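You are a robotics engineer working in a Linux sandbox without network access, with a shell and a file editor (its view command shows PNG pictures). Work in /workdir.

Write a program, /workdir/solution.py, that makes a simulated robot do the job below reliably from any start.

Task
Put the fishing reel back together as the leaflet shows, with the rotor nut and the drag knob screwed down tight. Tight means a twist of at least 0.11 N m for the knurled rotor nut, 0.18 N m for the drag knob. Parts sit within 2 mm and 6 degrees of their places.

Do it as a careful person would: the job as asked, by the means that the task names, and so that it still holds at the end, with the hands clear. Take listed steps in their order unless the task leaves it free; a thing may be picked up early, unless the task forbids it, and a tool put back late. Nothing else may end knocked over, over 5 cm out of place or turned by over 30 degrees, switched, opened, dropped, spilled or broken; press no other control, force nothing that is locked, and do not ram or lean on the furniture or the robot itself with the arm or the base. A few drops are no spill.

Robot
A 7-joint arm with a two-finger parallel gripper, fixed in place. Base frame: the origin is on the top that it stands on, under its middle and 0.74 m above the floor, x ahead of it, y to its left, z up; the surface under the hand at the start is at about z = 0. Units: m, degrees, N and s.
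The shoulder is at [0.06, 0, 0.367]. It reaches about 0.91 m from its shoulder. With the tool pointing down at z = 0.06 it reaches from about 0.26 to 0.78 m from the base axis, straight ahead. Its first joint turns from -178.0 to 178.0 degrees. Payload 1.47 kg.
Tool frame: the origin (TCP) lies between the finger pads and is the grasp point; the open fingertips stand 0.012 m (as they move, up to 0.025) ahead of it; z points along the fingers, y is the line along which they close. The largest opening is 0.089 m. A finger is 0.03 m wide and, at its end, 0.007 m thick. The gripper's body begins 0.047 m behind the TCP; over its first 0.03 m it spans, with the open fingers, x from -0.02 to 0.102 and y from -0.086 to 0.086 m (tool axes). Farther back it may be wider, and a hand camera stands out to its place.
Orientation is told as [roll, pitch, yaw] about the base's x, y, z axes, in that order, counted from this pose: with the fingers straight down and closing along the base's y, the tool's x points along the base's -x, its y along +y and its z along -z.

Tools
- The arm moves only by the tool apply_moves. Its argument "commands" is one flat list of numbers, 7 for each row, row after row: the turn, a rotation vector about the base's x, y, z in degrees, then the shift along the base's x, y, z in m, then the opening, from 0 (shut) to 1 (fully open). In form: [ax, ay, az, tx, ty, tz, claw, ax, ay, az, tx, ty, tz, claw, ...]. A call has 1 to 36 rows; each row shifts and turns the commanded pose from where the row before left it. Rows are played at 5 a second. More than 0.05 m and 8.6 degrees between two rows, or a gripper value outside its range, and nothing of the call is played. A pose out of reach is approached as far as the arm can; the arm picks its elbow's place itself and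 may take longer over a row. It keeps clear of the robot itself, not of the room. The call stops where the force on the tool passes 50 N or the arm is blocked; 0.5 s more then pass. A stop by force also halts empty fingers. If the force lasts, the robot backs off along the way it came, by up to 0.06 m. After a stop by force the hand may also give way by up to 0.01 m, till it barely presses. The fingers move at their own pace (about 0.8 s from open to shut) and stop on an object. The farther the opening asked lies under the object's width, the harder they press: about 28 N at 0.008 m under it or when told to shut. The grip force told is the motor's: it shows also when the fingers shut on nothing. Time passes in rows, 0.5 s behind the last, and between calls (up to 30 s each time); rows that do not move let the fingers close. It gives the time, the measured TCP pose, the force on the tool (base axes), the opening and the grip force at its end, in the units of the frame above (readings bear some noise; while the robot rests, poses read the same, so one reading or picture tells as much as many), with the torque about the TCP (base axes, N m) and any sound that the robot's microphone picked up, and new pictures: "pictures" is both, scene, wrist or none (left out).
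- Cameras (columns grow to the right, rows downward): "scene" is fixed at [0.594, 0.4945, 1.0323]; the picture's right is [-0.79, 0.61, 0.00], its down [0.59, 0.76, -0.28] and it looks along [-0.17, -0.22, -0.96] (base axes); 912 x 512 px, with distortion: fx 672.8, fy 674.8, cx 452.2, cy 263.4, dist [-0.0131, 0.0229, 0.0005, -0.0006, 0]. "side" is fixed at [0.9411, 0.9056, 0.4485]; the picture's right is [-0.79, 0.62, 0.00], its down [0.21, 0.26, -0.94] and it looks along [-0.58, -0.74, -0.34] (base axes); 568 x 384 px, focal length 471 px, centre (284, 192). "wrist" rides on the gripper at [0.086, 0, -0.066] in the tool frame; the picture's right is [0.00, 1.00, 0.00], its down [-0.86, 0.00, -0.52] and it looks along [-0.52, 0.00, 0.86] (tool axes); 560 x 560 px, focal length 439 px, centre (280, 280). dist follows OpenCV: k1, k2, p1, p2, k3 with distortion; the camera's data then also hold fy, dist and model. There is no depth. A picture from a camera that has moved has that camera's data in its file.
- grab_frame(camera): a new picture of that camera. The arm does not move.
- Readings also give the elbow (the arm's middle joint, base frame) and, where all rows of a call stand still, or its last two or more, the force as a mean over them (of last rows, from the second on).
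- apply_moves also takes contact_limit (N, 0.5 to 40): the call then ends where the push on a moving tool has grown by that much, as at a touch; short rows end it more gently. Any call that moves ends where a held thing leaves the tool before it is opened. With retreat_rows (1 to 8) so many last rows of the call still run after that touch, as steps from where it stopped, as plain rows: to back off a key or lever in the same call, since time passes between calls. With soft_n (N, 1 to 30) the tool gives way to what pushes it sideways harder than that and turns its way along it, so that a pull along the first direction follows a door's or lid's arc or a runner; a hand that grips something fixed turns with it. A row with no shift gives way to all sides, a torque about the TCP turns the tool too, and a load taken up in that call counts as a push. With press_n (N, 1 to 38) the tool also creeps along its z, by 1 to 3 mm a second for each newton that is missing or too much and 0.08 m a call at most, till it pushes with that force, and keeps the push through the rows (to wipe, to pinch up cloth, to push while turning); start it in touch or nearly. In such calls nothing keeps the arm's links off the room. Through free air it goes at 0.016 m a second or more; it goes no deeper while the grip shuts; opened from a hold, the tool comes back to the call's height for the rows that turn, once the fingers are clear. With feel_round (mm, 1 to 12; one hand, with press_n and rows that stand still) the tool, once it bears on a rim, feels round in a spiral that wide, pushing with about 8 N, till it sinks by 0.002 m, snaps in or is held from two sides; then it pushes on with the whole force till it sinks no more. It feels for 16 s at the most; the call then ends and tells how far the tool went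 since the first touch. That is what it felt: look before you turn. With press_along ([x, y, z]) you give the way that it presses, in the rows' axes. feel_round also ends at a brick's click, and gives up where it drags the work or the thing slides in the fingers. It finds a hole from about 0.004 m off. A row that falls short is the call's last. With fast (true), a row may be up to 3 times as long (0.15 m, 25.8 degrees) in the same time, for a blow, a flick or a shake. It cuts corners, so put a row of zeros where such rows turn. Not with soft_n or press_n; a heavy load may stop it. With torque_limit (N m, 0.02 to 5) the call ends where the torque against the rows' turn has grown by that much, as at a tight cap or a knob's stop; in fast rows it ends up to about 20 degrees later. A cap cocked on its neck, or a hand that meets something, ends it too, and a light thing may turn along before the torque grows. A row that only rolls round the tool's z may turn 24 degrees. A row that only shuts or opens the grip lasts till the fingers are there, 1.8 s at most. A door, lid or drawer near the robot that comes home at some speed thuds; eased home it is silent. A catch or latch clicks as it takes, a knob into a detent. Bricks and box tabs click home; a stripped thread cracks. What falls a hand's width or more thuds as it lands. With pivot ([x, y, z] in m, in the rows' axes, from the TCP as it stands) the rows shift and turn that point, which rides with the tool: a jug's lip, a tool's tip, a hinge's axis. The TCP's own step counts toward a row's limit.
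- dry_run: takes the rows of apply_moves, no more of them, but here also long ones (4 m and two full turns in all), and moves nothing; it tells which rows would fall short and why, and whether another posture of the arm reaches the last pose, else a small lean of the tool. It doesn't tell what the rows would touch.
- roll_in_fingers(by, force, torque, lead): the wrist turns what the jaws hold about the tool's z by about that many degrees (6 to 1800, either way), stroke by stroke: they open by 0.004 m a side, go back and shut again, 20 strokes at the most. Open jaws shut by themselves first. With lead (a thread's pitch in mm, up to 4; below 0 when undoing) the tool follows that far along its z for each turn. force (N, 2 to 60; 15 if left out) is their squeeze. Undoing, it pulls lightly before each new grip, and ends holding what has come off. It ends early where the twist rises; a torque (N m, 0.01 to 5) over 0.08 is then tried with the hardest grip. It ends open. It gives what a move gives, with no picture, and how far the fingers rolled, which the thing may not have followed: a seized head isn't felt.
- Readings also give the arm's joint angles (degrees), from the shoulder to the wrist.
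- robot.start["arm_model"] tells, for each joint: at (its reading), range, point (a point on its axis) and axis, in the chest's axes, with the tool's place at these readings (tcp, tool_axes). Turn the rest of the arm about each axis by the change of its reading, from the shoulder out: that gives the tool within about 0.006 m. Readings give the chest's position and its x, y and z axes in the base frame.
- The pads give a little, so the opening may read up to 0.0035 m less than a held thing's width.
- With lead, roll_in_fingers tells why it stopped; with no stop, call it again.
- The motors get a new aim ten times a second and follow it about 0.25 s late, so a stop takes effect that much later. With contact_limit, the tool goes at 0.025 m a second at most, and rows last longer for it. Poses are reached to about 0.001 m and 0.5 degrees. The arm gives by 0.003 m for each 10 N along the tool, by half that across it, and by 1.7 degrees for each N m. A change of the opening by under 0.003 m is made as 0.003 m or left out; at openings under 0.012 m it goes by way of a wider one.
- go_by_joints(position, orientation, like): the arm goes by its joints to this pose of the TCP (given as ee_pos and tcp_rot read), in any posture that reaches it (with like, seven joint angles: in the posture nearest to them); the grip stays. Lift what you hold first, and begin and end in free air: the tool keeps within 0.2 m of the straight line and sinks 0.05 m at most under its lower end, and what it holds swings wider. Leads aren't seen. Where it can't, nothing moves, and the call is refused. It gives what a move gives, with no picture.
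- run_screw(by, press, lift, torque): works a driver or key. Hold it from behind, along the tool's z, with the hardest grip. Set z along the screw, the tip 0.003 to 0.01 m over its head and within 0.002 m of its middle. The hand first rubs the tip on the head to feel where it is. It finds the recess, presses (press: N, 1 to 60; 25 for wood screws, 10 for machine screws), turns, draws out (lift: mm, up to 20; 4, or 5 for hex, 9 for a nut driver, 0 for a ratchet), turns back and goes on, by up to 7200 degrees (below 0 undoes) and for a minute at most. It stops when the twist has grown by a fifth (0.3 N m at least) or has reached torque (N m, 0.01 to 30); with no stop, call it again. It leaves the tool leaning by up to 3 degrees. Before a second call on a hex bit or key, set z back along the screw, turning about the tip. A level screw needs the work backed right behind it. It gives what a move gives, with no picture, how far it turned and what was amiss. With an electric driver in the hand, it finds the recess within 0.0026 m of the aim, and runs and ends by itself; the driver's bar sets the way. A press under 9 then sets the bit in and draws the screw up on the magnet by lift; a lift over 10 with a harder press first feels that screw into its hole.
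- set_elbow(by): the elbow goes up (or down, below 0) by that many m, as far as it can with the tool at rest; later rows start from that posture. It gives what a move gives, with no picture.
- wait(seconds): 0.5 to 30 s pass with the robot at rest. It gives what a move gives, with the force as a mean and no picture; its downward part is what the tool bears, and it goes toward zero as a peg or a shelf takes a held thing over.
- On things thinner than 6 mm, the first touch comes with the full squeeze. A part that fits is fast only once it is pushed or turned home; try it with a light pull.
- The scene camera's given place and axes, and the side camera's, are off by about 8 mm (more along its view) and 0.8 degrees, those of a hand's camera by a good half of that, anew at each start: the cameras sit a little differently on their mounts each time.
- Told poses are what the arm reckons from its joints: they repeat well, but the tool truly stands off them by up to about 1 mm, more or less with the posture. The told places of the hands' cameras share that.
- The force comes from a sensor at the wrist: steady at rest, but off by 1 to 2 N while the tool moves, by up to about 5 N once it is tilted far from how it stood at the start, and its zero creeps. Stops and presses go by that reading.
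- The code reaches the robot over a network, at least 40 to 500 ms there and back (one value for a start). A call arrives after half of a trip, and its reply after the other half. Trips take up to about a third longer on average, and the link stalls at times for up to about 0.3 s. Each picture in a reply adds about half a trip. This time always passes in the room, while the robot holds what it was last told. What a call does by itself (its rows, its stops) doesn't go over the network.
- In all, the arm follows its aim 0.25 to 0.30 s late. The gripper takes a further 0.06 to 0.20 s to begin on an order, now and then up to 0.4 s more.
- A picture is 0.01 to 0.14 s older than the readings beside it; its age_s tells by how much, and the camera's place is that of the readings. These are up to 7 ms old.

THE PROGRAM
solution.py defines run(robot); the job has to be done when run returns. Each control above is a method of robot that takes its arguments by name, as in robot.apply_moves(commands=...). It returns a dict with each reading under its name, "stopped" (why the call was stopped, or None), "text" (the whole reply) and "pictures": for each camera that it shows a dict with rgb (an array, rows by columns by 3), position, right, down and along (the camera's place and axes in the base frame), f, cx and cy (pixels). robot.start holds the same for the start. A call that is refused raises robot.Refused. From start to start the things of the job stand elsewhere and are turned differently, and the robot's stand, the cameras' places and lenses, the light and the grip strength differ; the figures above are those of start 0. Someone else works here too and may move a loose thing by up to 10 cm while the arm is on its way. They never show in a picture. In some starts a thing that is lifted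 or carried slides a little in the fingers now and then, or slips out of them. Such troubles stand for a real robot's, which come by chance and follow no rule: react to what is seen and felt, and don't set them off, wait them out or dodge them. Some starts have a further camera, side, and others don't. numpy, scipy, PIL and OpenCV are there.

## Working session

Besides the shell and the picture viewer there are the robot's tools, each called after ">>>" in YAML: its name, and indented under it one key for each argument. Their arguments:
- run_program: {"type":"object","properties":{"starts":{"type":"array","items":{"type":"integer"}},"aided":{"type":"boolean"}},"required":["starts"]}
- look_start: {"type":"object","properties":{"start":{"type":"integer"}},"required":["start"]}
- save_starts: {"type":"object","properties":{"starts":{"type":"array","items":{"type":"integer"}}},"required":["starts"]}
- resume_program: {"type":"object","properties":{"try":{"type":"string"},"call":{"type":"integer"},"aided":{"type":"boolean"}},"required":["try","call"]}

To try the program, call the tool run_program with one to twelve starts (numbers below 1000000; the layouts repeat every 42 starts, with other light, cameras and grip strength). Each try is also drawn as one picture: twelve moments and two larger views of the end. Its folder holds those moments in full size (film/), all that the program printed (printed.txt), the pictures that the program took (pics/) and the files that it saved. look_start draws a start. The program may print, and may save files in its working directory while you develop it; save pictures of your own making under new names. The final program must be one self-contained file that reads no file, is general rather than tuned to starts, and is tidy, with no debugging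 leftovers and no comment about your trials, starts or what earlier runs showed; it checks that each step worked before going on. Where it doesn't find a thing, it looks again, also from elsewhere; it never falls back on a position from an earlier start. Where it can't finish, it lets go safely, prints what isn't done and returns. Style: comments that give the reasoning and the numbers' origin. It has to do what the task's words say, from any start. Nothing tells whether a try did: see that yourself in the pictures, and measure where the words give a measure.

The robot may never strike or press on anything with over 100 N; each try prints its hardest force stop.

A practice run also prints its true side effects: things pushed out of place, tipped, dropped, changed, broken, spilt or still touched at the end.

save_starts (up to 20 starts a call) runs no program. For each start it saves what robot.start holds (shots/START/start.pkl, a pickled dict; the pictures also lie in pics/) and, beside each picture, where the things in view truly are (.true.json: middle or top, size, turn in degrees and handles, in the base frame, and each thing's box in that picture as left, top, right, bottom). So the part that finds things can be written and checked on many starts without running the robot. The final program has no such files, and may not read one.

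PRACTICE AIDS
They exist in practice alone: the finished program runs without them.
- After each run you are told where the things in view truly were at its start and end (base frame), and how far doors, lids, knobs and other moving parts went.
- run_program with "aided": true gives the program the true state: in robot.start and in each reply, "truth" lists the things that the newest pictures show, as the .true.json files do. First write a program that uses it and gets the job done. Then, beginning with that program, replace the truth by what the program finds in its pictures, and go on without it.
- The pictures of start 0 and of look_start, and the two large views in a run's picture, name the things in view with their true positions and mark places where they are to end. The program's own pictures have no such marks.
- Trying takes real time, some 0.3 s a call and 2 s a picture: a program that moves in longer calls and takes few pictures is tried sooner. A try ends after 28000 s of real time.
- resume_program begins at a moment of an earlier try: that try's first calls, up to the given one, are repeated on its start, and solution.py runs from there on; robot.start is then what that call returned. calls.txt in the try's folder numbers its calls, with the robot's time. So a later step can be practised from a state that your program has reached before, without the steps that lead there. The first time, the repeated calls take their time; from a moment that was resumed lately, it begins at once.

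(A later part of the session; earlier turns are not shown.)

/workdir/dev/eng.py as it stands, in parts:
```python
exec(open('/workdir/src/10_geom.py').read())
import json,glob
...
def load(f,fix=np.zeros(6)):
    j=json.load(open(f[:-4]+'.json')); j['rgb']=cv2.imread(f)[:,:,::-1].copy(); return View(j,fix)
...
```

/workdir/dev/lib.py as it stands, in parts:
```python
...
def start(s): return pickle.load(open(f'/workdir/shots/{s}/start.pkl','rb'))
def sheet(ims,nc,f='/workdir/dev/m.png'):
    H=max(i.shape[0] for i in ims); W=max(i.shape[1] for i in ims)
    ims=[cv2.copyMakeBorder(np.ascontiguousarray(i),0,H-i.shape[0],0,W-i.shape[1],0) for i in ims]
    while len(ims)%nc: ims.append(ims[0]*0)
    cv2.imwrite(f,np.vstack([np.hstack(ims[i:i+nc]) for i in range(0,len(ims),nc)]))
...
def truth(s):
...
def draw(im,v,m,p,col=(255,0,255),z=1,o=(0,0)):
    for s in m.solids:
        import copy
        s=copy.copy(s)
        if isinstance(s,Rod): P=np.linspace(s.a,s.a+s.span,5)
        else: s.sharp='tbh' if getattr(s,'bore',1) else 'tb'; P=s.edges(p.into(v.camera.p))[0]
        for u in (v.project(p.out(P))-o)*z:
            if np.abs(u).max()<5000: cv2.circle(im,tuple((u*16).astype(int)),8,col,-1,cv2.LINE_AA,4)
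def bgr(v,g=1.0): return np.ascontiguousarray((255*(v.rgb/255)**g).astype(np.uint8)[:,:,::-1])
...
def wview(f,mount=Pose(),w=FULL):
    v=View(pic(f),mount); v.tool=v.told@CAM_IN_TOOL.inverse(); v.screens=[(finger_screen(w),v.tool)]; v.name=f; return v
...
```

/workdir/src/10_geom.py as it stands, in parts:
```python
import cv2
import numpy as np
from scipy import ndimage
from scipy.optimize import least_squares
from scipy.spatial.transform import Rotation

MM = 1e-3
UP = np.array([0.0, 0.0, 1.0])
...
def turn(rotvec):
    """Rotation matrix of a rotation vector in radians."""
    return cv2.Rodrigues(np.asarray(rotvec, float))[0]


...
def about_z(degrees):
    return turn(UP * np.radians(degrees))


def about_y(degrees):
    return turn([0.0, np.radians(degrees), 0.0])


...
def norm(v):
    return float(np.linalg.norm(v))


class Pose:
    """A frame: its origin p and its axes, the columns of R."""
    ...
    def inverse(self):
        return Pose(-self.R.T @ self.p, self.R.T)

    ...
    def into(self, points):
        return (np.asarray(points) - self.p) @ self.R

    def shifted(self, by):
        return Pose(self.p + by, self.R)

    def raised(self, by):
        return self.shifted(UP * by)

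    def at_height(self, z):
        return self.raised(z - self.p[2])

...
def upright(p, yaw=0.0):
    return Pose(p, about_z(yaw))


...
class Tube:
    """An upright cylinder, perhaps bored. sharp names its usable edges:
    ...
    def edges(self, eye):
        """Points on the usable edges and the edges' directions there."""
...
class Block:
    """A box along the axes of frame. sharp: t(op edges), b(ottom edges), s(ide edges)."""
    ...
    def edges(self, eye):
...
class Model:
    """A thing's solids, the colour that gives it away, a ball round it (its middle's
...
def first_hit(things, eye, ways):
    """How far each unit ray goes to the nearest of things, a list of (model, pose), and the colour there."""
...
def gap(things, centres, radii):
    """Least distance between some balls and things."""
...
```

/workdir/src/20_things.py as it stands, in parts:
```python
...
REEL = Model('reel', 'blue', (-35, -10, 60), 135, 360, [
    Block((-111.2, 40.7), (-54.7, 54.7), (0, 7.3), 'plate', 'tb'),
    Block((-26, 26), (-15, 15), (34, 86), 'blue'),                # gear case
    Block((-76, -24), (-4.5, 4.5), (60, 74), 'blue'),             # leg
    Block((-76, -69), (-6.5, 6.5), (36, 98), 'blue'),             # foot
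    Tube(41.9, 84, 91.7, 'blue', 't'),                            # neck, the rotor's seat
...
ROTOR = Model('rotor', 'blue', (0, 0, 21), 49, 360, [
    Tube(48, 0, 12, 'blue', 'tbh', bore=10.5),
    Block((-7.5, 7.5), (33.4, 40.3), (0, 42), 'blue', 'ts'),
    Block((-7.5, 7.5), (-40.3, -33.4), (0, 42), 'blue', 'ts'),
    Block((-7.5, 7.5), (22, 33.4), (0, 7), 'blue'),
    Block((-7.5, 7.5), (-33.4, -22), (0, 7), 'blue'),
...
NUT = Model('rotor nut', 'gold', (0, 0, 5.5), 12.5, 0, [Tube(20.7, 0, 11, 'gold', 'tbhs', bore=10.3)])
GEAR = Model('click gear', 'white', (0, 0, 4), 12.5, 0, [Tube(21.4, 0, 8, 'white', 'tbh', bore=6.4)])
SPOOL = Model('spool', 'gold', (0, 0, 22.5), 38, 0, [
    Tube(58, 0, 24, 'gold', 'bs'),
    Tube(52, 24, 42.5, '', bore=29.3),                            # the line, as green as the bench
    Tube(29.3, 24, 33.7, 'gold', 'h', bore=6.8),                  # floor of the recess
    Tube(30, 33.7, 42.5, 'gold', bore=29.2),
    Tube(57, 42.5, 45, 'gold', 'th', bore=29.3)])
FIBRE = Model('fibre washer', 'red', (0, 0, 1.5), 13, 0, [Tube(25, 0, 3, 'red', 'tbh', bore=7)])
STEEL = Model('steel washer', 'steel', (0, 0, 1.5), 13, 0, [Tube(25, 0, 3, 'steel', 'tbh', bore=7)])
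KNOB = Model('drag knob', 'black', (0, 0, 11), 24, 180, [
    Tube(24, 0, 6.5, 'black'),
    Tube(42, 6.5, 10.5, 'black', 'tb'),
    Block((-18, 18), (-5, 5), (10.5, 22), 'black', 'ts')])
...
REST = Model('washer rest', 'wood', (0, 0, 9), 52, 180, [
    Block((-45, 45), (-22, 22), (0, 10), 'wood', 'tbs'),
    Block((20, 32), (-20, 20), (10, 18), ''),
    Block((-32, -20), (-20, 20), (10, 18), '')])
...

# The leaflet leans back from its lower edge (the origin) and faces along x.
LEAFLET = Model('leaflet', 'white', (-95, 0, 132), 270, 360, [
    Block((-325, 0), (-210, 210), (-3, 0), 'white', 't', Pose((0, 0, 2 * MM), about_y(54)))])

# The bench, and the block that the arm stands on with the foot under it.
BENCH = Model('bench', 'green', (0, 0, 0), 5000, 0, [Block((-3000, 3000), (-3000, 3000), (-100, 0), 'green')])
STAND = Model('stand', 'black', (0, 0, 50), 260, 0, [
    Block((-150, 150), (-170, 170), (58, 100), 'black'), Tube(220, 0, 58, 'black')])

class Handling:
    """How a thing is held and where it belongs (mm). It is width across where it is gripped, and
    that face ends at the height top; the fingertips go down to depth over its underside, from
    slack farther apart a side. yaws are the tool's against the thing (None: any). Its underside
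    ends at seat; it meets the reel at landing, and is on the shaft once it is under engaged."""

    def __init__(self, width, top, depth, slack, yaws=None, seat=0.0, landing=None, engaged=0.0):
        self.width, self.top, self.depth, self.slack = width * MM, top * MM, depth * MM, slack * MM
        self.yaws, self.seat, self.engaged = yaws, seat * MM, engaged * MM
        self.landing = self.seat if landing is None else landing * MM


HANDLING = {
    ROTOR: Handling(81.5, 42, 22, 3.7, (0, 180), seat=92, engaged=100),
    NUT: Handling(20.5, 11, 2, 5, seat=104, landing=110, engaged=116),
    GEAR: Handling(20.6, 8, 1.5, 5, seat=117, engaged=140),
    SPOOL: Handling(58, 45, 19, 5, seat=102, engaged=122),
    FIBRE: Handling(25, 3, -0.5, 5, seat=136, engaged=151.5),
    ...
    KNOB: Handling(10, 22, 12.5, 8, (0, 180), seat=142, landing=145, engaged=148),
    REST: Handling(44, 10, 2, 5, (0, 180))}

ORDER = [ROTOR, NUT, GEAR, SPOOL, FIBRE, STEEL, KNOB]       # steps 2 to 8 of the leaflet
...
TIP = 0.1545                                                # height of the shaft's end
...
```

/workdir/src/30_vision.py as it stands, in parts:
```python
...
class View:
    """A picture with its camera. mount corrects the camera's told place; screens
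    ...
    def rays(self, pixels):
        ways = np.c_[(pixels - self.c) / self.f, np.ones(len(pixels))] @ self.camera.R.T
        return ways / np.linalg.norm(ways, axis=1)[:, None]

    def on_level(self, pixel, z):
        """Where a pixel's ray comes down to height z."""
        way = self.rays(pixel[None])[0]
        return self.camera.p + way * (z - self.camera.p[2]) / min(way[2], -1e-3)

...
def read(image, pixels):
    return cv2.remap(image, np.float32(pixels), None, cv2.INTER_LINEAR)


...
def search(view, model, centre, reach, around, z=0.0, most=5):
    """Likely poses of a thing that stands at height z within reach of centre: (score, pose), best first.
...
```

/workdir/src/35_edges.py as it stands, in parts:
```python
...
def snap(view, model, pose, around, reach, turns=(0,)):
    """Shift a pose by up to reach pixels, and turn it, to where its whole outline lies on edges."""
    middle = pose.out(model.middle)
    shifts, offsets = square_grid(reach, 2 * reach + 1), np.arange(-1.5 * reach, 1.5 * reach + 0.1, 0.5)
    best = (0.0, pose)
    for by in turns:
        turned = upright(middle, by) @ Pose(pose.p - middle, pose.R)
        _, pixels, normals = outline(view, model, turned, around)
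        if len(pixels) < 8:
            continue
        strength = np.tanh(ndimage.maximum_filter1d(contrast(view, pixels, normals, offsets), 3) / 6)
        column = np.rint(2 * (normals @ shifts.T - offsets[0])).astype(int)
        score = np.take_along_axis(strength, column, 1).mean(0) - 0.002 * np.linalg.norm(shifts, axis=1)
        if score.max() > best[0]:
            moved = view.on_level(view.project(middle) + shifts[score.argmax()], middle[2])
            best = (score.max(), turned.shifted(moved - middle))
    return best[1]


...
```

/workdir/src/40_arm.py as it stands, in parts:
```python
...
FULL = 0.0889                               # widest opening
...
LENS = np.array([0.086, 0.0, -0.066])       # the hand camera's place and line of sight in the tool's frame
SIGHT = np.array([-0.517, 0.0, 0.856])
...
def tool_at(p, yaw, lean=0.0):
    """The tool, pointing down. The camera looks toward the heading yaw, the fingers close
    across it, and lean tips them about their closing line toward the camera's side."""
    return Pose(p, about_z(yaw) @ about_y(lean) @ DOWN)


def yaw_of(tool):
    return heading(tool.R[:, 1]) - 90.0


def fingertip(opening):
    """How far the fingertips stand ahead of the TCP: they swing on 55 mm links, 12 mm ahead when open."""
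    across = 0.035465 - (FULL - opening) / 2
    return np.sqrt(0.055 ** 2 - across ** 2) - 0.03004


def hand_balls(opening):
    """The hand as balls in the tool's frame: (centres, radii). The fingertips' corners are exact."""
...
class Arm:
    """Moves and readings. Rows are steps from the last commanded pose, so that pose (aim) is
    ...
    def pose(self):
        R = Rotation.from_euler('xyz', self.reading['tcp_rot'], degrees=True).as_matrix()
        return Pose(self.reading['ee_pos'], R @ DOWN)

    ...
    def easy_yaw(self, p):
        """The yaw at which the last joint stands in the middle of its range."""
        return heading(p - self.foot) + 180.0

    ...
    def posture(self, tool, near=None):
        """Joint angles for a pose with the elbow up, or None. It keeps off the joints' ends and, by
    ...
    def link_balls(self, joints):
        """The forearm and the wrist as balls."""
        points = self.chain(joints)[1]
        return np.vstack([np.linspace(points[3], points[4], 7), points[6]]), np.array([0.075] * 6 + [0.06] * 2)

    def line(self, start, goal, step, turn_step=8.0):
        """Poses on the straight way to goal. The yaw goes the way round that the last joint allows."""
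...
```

View /workdir/dev/m.png

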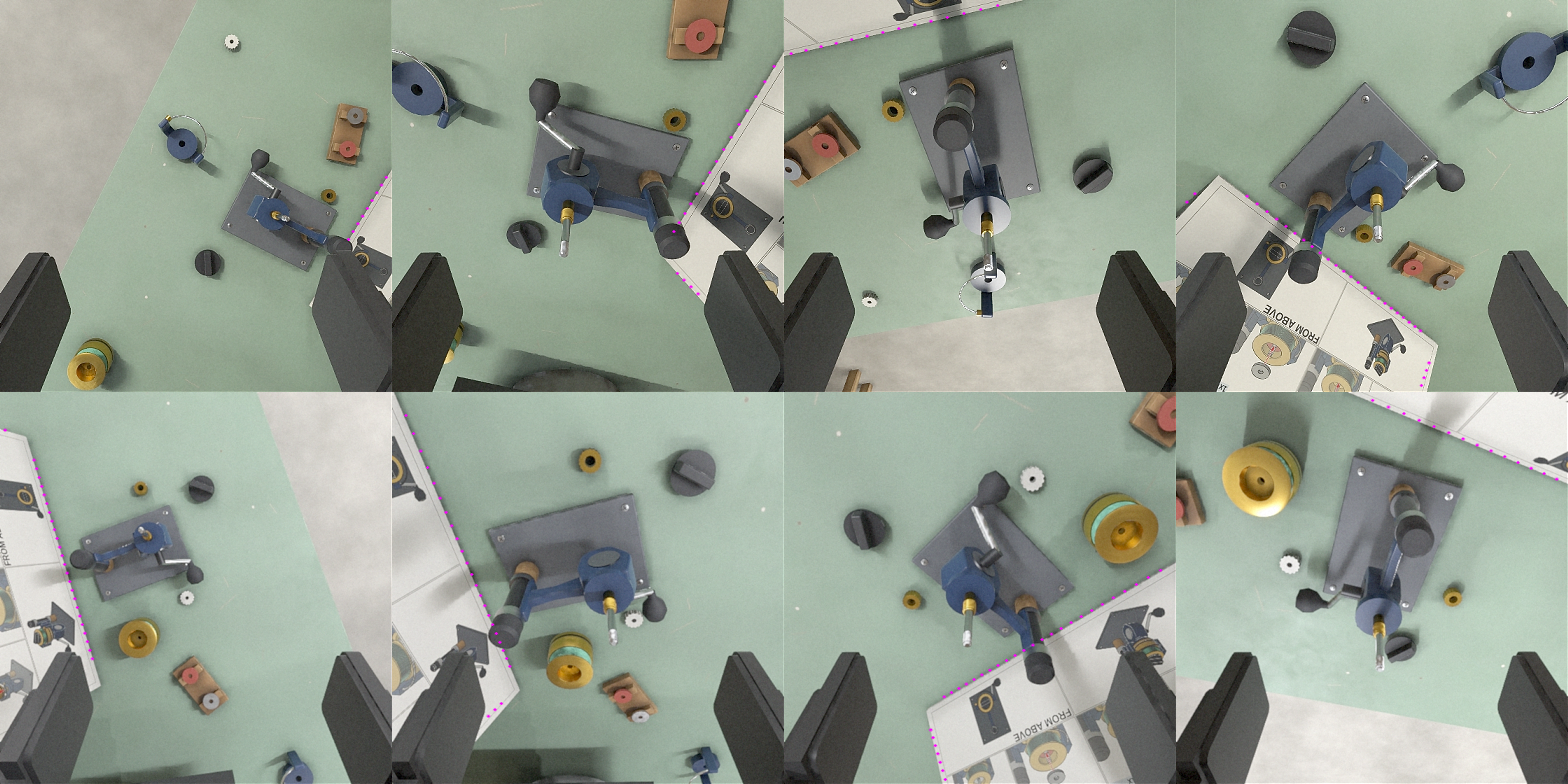

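```bash
cd /workdir; cat > /tmp/a.py <<'E'
exec(open('/workdir/dev/lib.py').read())
fix=Pose(np.array([1.42,3.09,2.53])*MM,turn(np.radians([-.24,.23,.35])))
fs=sorted(glob.glob('runs/006_start0/pics/*wrist.png'))
V={os.path.basename(f)[:3]:wview(f,fix) for f in fs}
def tri(o):
    A=np.zeros((3,3));b=np.zeros(3)
    for k,uv in o.items():
        d=V[k].rays(np.array([uv],float))[0]; M=np.eye(3)-np.outer(d,d); A+=M; b+=M@V[k].camera.p
    return np.linalg.solve(A,b)
print('low corner',tri({'046':(274,427),'050':(276,406),'022':(559-467,559-211)}))
print('top corner',tri({'046':(274,521),'050':(278,498),'022':(559-470,559-180)}))
print('far top',V['022'].on_level(np.array([559-215.,559-158]),0.1), 'foot',[V['022'].on_level(np.array([559-u,559.-v]),0.0) for u,v in ((268,222),(335,236),(403,226))])
ims=[]
for s in (4,6,7,10):
    v=View(start(s)['pictures']['scene']); im=bgr(v,0.6); draw(im,v,STAND,Pose()); ims.append(im)
sheet(ims,2)
E
python3 /tmp/a.py
```

```text
low corner [0.138  0.2181 0.0692]
top corner [0.1384 0.2164 0.1026]
far top [ 0.1329 -0.1342  0.1   ] foot [array([ 0.0891, -0.0725,  0.    ]), array([0.1012, 0.0467, 0.    ]), array([0.0095, 0.1184, 0.    ])]
```

View /workdir/dev/m.png

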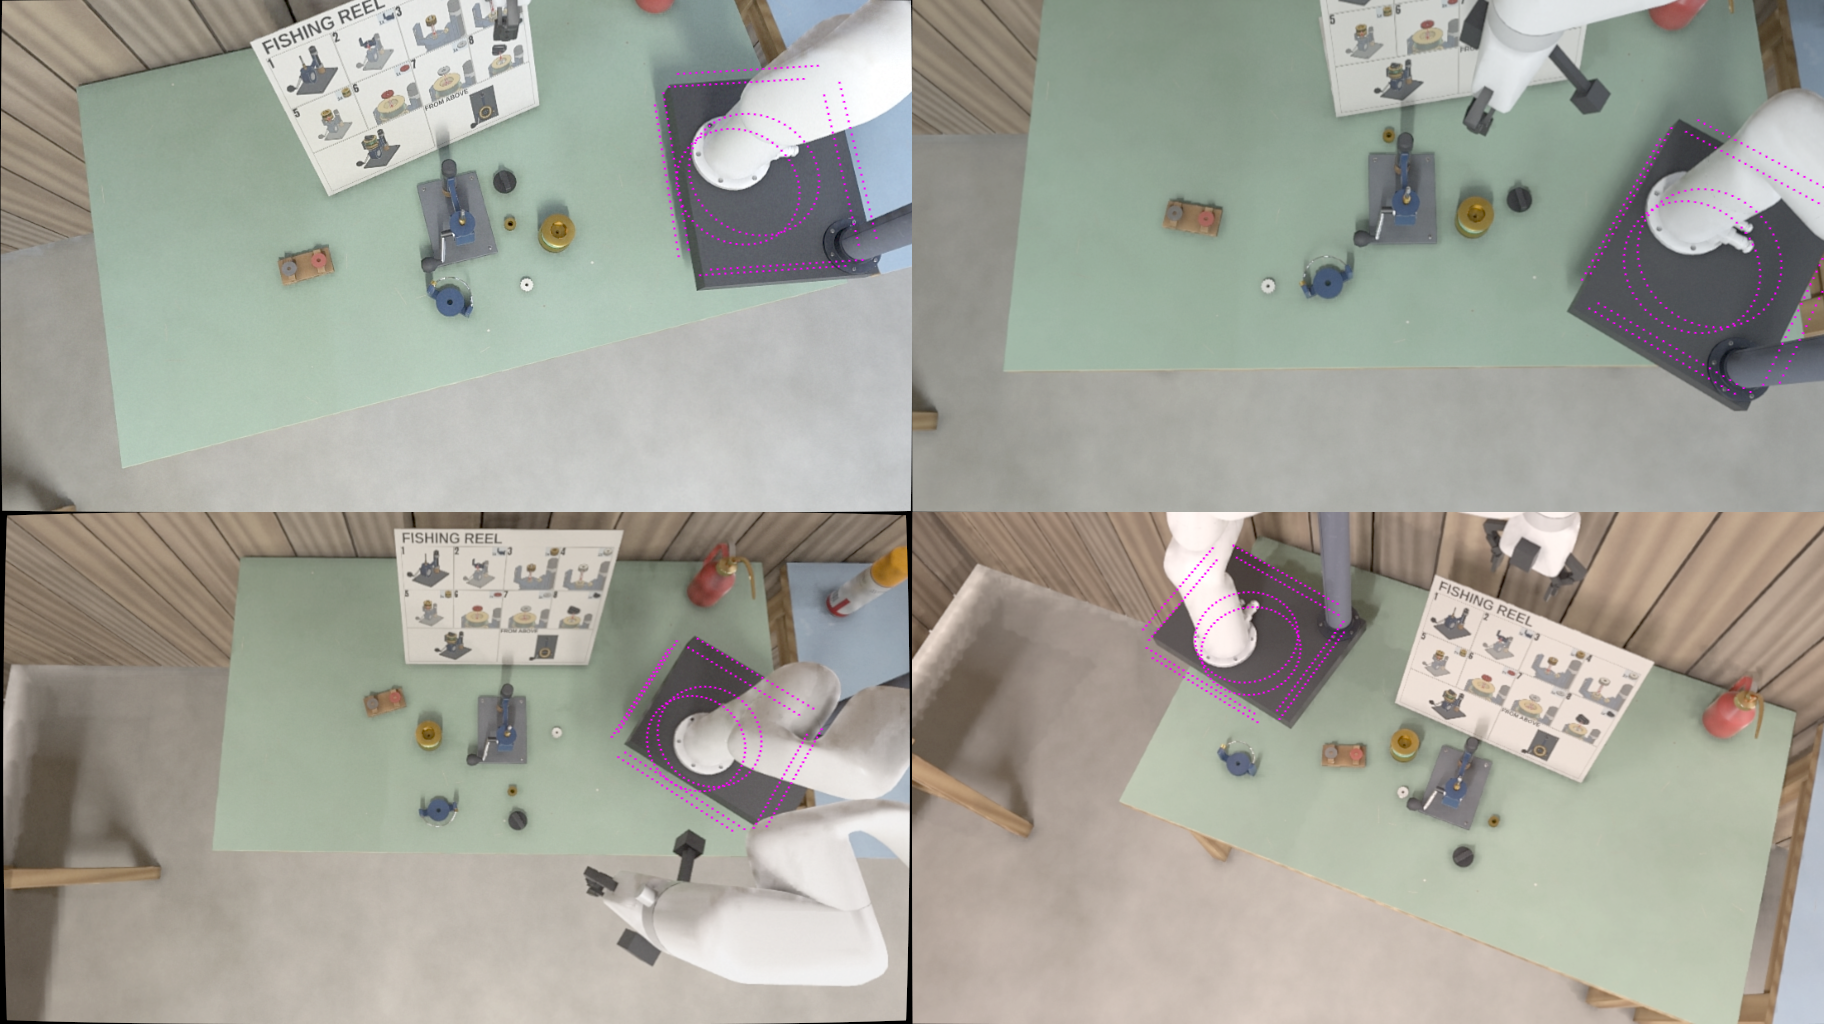

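```bash
cd /workdir; python3 - <<'E'
s=open('src/20_things.py').read()
a=s.index("STAND = Model"); b=s.index("class Handling")
s=s[:a]+'''STAND = Model('stand', 'black', (0, 0, 100), 700, 0, [
    Block((-165, 140), (-140, 220), (66, 104), 'black'), Tube(240, 0, 66, ''), Tube(70, 104, 700, '', at=(-110, 170))])


'''+s[b:]
s=s.replace("# The bench, and the block that the arm stands on with the foot under it.","# The bench, and the block that the arm stands on, with its foot and its pole.")
s=s.replace("Block((-325, 0), (-210, 210), (-3, 0), 'white', 't', Pose((0, 0, 2 * MM), about_y(54)))])","Block((-325, 0), (-218, 218), (-3, 0), 'white', frame=Pose((0, 0, 2 * MM), about_y(54)))])")
s=s.replace("and faces along x.","and faces along x. It is\n# 420 mm wide; the model adds what its place may be off by.")
open('src/20_things.py','w').write(s)
s=open('src/35_edges.py').read()
s=s.replace("to where its whole outline lies on edges.\"\"\"","to where its whole outline lies on edges.\n    Gives (score, pose).\"\"\"").replace("    return best[1]\n","    return best\n")
open('src/35_edges.py','w').write(s)
E
cat > src/50_plan.py <<'E'


# ------------------------------------------------------------------ planning

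HOVER = 0.11        # over a grasp, this puts the thing in the middle of the picture, 0.2 m from the lens
ROOM = 1.5 * MM     # least gap between the hand and other things: three times the arm's scatter


class Planner:
    """Chooses grasps and ways among the things whose poses are in places."""

    def __init__(self, arm, places):
        self.arm, self.places = arm, places

    def around(self, *but):
        return [(model, pose) for model, pose in self.places.items() if model not in but]

    def room(self, tool, opening, things, rise=0.0):
        """The gap that the hand keeps at a pose and on its way straight up from there;
        below zero also where the arm can't reach these poses."""
        centres, radii = hand_balls(opening)
        least = gap(things, tool.out(centres), radii)
        for by in {0.0, rise}:
            joints = self.arm.posture(tool.raised(by)) if least > 0 else None
            if joints is None:
                return -1.0
            least = min(least, gap(things, *self.arm.link_balls(joints)))
        for by in np.arange(0.012, rise + 0.01, 0.012):
            least = min(least, gap(things, tool.out(centres) + UP * by, radii))
        return least

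    def in_sight(self, tool, point, things):
        eye = tool.out(LENS)
        return first_hit(things, eye, (point - eye)[None] / norm(point - eye))[0][0] > norm(point - eye) - 0.005

    def grasp_shapes(self, model, pose):
        """(cost, tool pose) of the ways to take a thing between the pads. Leaning lengthens the
        reach; holding it off the pads' middle gets them past a neighbour, or their corner off the bench."""
        how = HANDLING[model]
        tip, level = fingertip(how.width), pose.p[2] + (how.depth + how.top) / 2
        floor = ROOM if pose.p[2] < 0.005 else 0.0
        for lean, offset in itertools.product((0, 8, -8, 16, -16, 24, -24, 32, -32, 40), (0, 5, -5, 8, -8, 11, -11)):
            cos, sin = np.cos(np.radians(lean)), np.sin(np.radians(lean))
            corner = (15.5 * abs(sin) - offset * sin) * MM
            bite = min((how.top - how.depth) / 2 * cos, (level - floor - corner) / cos)
            if bite < min(1.5 * MM, (how.top - how.depth) / 2 * cos) or abs(offset) * MM + bite * abs(sin) > 0.0125:
                continue
            for yaw, along in itertools.product(how.yaws or range(0, 360, 15), how.spots):
                tool = tool_at((0, 0, 0), pose.yaw + yaw, lean)
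                spot = np.r_[pose.out((along * MM, 0, 0))[:2], level]
                tool = tool.shifted(spot - tool.out((offset * MM, 0, tip - bite)))
                yield abs(lean) + abs(offset) + abs(along) / 2 + abs(self.arm.twist(tool)) / 30, tool

    def grasp(self, model, pose, suits=lambda held: True):
        """The best grasp as (tool pose, opening on the way there), or None.
        suits tells whether the thing, held so, can be put where it is to go."""
        how, things = HANDLING[model], self.around(model)
        best = (np.inf, None)
        for cost, tool in sorted(self.grasp_shapes(model, pose), key=lambda shape: shape[0]):
            if cost >= best[0]:
                break
            for slack, extra in ((how.slack, 0), (2.5 * MM, 6)):
                opening = min(FULL, how.width + 2 * slack)
                room = self.room(tool, opening, things, HOVER)
                total = cost + extra + 4 * max(0.0, 5 - room / MM)
                if room >= ROOM and total < best[0]:
                    total += 0 if self.in_sight(tool.raised(HOVER), pose.out(model.middle), things) else 15
                    if total < best[0] and suits(tool.inverse() @ pose):
                        best = (total, (tool, opening))
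        return best[1]

    def release(self, model, held):
        """The pose, on the shaft, at which to let go of a part that lies in the hand as held: on its
        landing, or as near to it as the fingers can follow. None if they can't get it on the shaft."""
        how, reel, things = HANDLING[model], self.places[REEL], self.around(model)
        opening, best = min(FULL, how.width + 2 * OPENING), (np.inf, None)
        for yaw in (0,) if model is ROTOR else range(0, 360, 15):
            for z in np.arange(how.landing, how.engaged + 1e-6, 0.5 * MM):
                goal = upright(reel.p + UP * z, reel.yaw + yaw)
                tool = goal @ held.inverse()
                cost = (z - how.landing) / MM + abs(self.arm.twist(tool)) / 40
                if cost >= best[0]:
                    break
                if self.room(tool, opening, things) >= ROOM and self.room(tool, opening, things, TIP + 0.035 - z) >= ROOM:
                    best = (cost, goal)
        return best[1]

    def lookout(self, point):
        """A tool pose from which the hand camera sees a point from about 0.25 m, or None."""
        things = self.around()
        for lean, twist in itertools.product((20, 0, 40, -20), (0, 50, -50, 100, -100, 150, -150)):
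            tool = tool_at((0, 0, 0), self.arm.easy_yaw(point) + twist, lean)
            tool = tool.shifted(point - tool.out(LENS + 0.25 * SIGHT))
            if self.room(tool, FULL, things) > 0.02 and self.in_sight(tool, point + UP * 0.03, things):
                return tool
        return None

    def route(self, goal, step, load=None):
        """Poses from the present one to goal, as low as the things on the way allow, or None.
        load is (model, its pose in the tool's frame) for a thing in the hand."""
        arm, start = self.arm, self.arm.aim
        centres, radii = hand_balls(max(arm.width, arm.opening))
        things = self.around()
        if load:
            things = self.around(load[0], *((FIBRE, STEEL) if load[0] is REST else ()))
            centres, radii = np.vstack([centres, load[1].out(load[0].middle)]), np.r_[radii, load[0].radius]
        margin = min([0.018] + [gap(things, end.out(centres), radii) - MM for end in (start, goal)])

        def free(corners):
            joints = None
            for tool in (t for a, b in zip(corners, corners[1:]) for t in arm.line(a, b, 0.015)):
                joints = arm.posture(tool, joints) if gap(things, tool.out(centres), radii) >= margin else None
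                if joints is None or gap(things, *arm.link_balls(joints)) < 0.005:
                    return False
            return True

        def easier(tool):
            out = (tool.p - arm.foot) * (1, 1, 0)
            return tool.shifted(out * (np.clip(norm(out), 0.36, 0.6) / norm(out) - 1))

        for height in (0.0, 0.1, 0.15, 0.21, 0.25, 0.3, 0.36, 0.42):
            tops = [end.at_height(max(height, end.p[2])) for end in (start, goal)]
            for corners in ([start, *tops, goal], [start, *map(easier, tops), goal]):
                if free(corners):
                    return [t for a, b in zip(corners, corners[1:]) if a is not b for t in arm.line(a, b, step)]
        return None
E
python3 - <<'E'
s=open('/workdir/src/20_things.py').read()
s=s.replace("""yaws are the tool's against the thing (None: any). Its underside
    ends at seat; it meets the reel at landing, and is on the shaft once it is under engaged.\"\"\"

    def __init__(self, width, top, depth, slack, yaws=None, seat=0.0, landing=None, engaged=0.0):""","""yaws are the tool's against the thing (None: any), spots the places
    along its x to take it by. Its underside ends at seat; it meets the reel at landing, and slides
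    there by itself once it is under engaged.\"\"\"

    def __init__(self, width, top, depth, slack, yaws=None, spots=(0,), seat=0.0, landing=None, engaged=0.0):""")
s=s.replace("self.yaws, self.seat, self.engaged = yaws, seat * MM, engaged * MM","self.yaws, self.spots, self.seat, self.engaged = yaws, spots, seat * MM, engaged * MM")
s=s.replace("REST: Handling(44, 10, 2, 5, (0, 180))}","REST: Handling(44, 10, 2, 5, (0, 180), spots=(0, 15, -15, 30, -30))}")
s+="OPENING = 3.5 * MM                                          # how far each finger goes back to let go\n"
open('/workdir/src/20_things.py','w').write(s)
s=open('/workdir/src/10_geom.py').read()
s=s.replace("import cv2\n","import itertools\n\nimport cv2\n",1).replace("from scipy.optimize import least_squares\n","")
open('/workdir/src/10_geom.py','w').write(s)
E
cat > dev/t6.py <<'E'
exec(open('/workdir/dev/lib.py').read())
R=pickle.load(open('dev/reels.pkl','rb')); R[27]=(np.array([.36885,-.12712,0]),47.5)
class Rb: pass
def lean_of(t): return round(np.degrees(np.arcsin(-(about_z(-yaw_of(t))@t.R[:,2])[0])))
for s in (map(int,sys.argv[1:]) if len(sys.argv)>1 else range(42)):
    rb=Rb(); rb.start=start(s); a=Arm(rb); T=truth(s); reel=upright(*R[s])
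    if s!=27:
        v=View(rb.start['pictures']['scene']); d=[]
        for m in (ROTOR,SPOOL,GEAR,NUT,KNOB):
            f=[p for sc,p in search(v,m,T[m].p,0.05,[],most=1) if sc>0.65]
            if f: d.append((T[m].p-f[0].p,1/(norm(T[m].p-reel.p)+0.02)**2))
        reel=reel.shifted(np.average([x for x,w in d],0,[w for x,w in d]))
    P={STAND:Pose(),REEL:reel,**T}; pl=Planner(a,P); o=f'{s}:'; t0=time.time()
    for m in ORDER:
        g=pl.grasp(m,P[m],lambda h:pl.release(m,h) is not None); r=norm((P[m].p-a.foot)[:2])
        if g is None:
            o+=f' {m.name[:5]}!!(r={r:.2f})'
            if m is FIBRE or m is STEEL:
                g=pl.grasp(REST,P[REST]); o+='[rest %s]'%(g and lean_of(g[0]))
        else:
            t,op=g; h=t.inverse()@P[m]; rel=pl.release(m,h); room=pl.room(t,op,pl.around(m),HOVER); off=t.into(P[m].p+UP*(HANDLING[m].top+HANDLING[m].depth)/2)[0]
            if lean_of(t) or abs(off)>.001 or room<0.004: o+=f' {m.name[:5]}(r={r:.2f} l{lean_of(t)} o{off*1000:.0f} g{room*1000:.1f} z+{(rel.p[2]-HANDLING[m].landing)*1000:.0f})'
            elif s==0: o+=f' {m.name[:5]}(z+{(rel.p[2]-HANDLING[m].landing)*1000:.1f})'
        P[m]=reel.raised(HANDLING[m].seat)
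    print(o,f'{time.time()-t0:.1f}s',flush=True)
E
timeout 560 python3 dev/t6.py
```

```text
0: rotor(z+0.0) rotor(r=0.52 l0 o-8 g6.4 z+0) click(r=0.72 l0 o8 g238.7 z+0) spool(z+9.0) fibre(z+13.0) steel(z+10.0) drag (z+0.0) 5.8s
1: click(r=0.78 l16 o11 g265.4 z+0) drag (r=0.21 l-16 o-0 g54.2 z+0) 8.5s
2: rotor(r=0.58 l0 o-11 g7.2 z+0) fibre(r=0.76 l16 o-5 g4.3 z+16) steel(r=0.81 l32 o-11 g4.0 z+12) drag (r=0.19 l-24 o-0 g39.7 z+0) 17.1s
3: rotor(r=0.18 l-16 o-5 g64.5 z+0) steel(r=0.72 l8 o0 g5.9 z+12) 6.5s
4: rotor(r=0.51 l0 o-5 g8.0 z+0) steel(r=0.75 l24 o-8 g5.2 z+13) 13.7s
5: 5.3s
6: fibre(r=0.74 l8 o0 g2.7 z+15) steel(r=0.79 l32 o-11 g4.0 z+12) 13.9s
7: 5.2s
8: spool(r=0.20 l-8 o0 g63.6 z+11) fibre(r=0.74 l8 o-0 g5.9 z+15) steel(r=0.78 l24 o-8 g5.2 z+13) 19.0s
9: steel(r=0.72 l8 o-0 g5.9 z+12) 4.5s
10: 4.8s
11: fibre(r=0.21 l-8 o-0 g5.9 z+15) steel(r=0.16 l-24 o8 g5.2 z+13) 13.2s
12: drag (r=0.22 l-8 o0 g87.4 z+-0) 5.1s
13: spool(r=0.78 l16 o5 g58.3 z+14) 9.6s
14: spool(r=0.75 l8 o5 g267.2 z+12) 6.7s
15: steel(r=0.76 l24 o-8 g5.2 z+13) 13.4s
16: spool(r=0.20 l-8 o-0 g57.6 z+11) fibre(r=0.75 l16 o-5 g4.0 z+16) steel(r=0.81 l40 o-11 g4.2 z+12) 17.0s
17: steel(r=0.75 l16 o-5 g5.3 z+13) drag (r=0.22 l0 o-8 g56.4 z+0) 10.0s
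18: steel(r=0.75 l16 o-8 g5.2 z+12) 10.2s
19: drag !!(r=0.75) 7.4s
20: drag !!(r=0.75) 6.0s
21: spool(r=0.77 l16 o-0 g56.0 z+12) 7.4s
22: rotor(r=0.18 l-8 o-11 g25.2 z+-0) steel(r=0.75 l16 o-5 g5.3 z+12) 8.0s
23: drag (r=0.74 l8 o0 g267.4 z+0) 4.7s
24: rotor(r=0.75 l16 o-0 g262.6 z+0) spool(r=0.21 l-8 o-0 g95.0 z+11) drag (r=0.19 l-8 o0 g54.6 z+0) 5.4s
25: 3.4s
26: rotor(r=0.24 l-8 o-5 g8.0 z+0) fibre(r=0.74 l8 o5 g5.5 z+16) steel(r=0.79 l24 o-11 g4.0 z+12) 14.6s
27: 4.1s
28: fibre(r=0.74 l8 o-0 g5.9 z+15) steel(r=0.78 l24 o-8 g5.2 z+13) 12.1s
29: spool(r=0.22 l0 o-8 g5.8 z+9) steel(r=0.73 l8 o-0 g5.9 z+12) 5.7s
30: drag (r=0.75 l8 o5 g151.7 z+0) 3.9s
31: spool(r=0.72 l8 o-0 g279.1 z+11) 5.0s
32: 4.3s
33: drag !!(r=0.77) 5.3s
34: rotor(r=0.23 l-8 o0 g7.1 z+0) steel(r=0.72 l8 o-0 g5.9 z+12) 4.8s
35: click(r=0.19 l-8 o-5 g16.7 z+0) 4.7s
36: rotor(r=0.72 l8 o-0 g297.2 z+0) steel(r=0.76 l16 o-8 g5.3 z+12) 8.8s
37: drag !!(r=0.80) 5.7s
38: spool(r=0.21 l-8 o-0 g24.5 z+11) fibre(r=0.77 l24 o-8 g5.2 z+16) steel(r=0.82 l40 o-11 g3.9 z+12) 24.5s
39: 4.6s
40: rotor(r=0.22 l-8 o0 g66.8 z+0) fibre(r=0.72 l0 o5 g7.1 z+13) steel(r=0.77 l24 o-8 g5.2 z+13) drag !!(r=0.28) 13.1s
41: spool(r=0.80 l24 o0 g267.7 z+12) steel(r=0.22 l0 o-8 g6.7 z+10) 9.3s
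```

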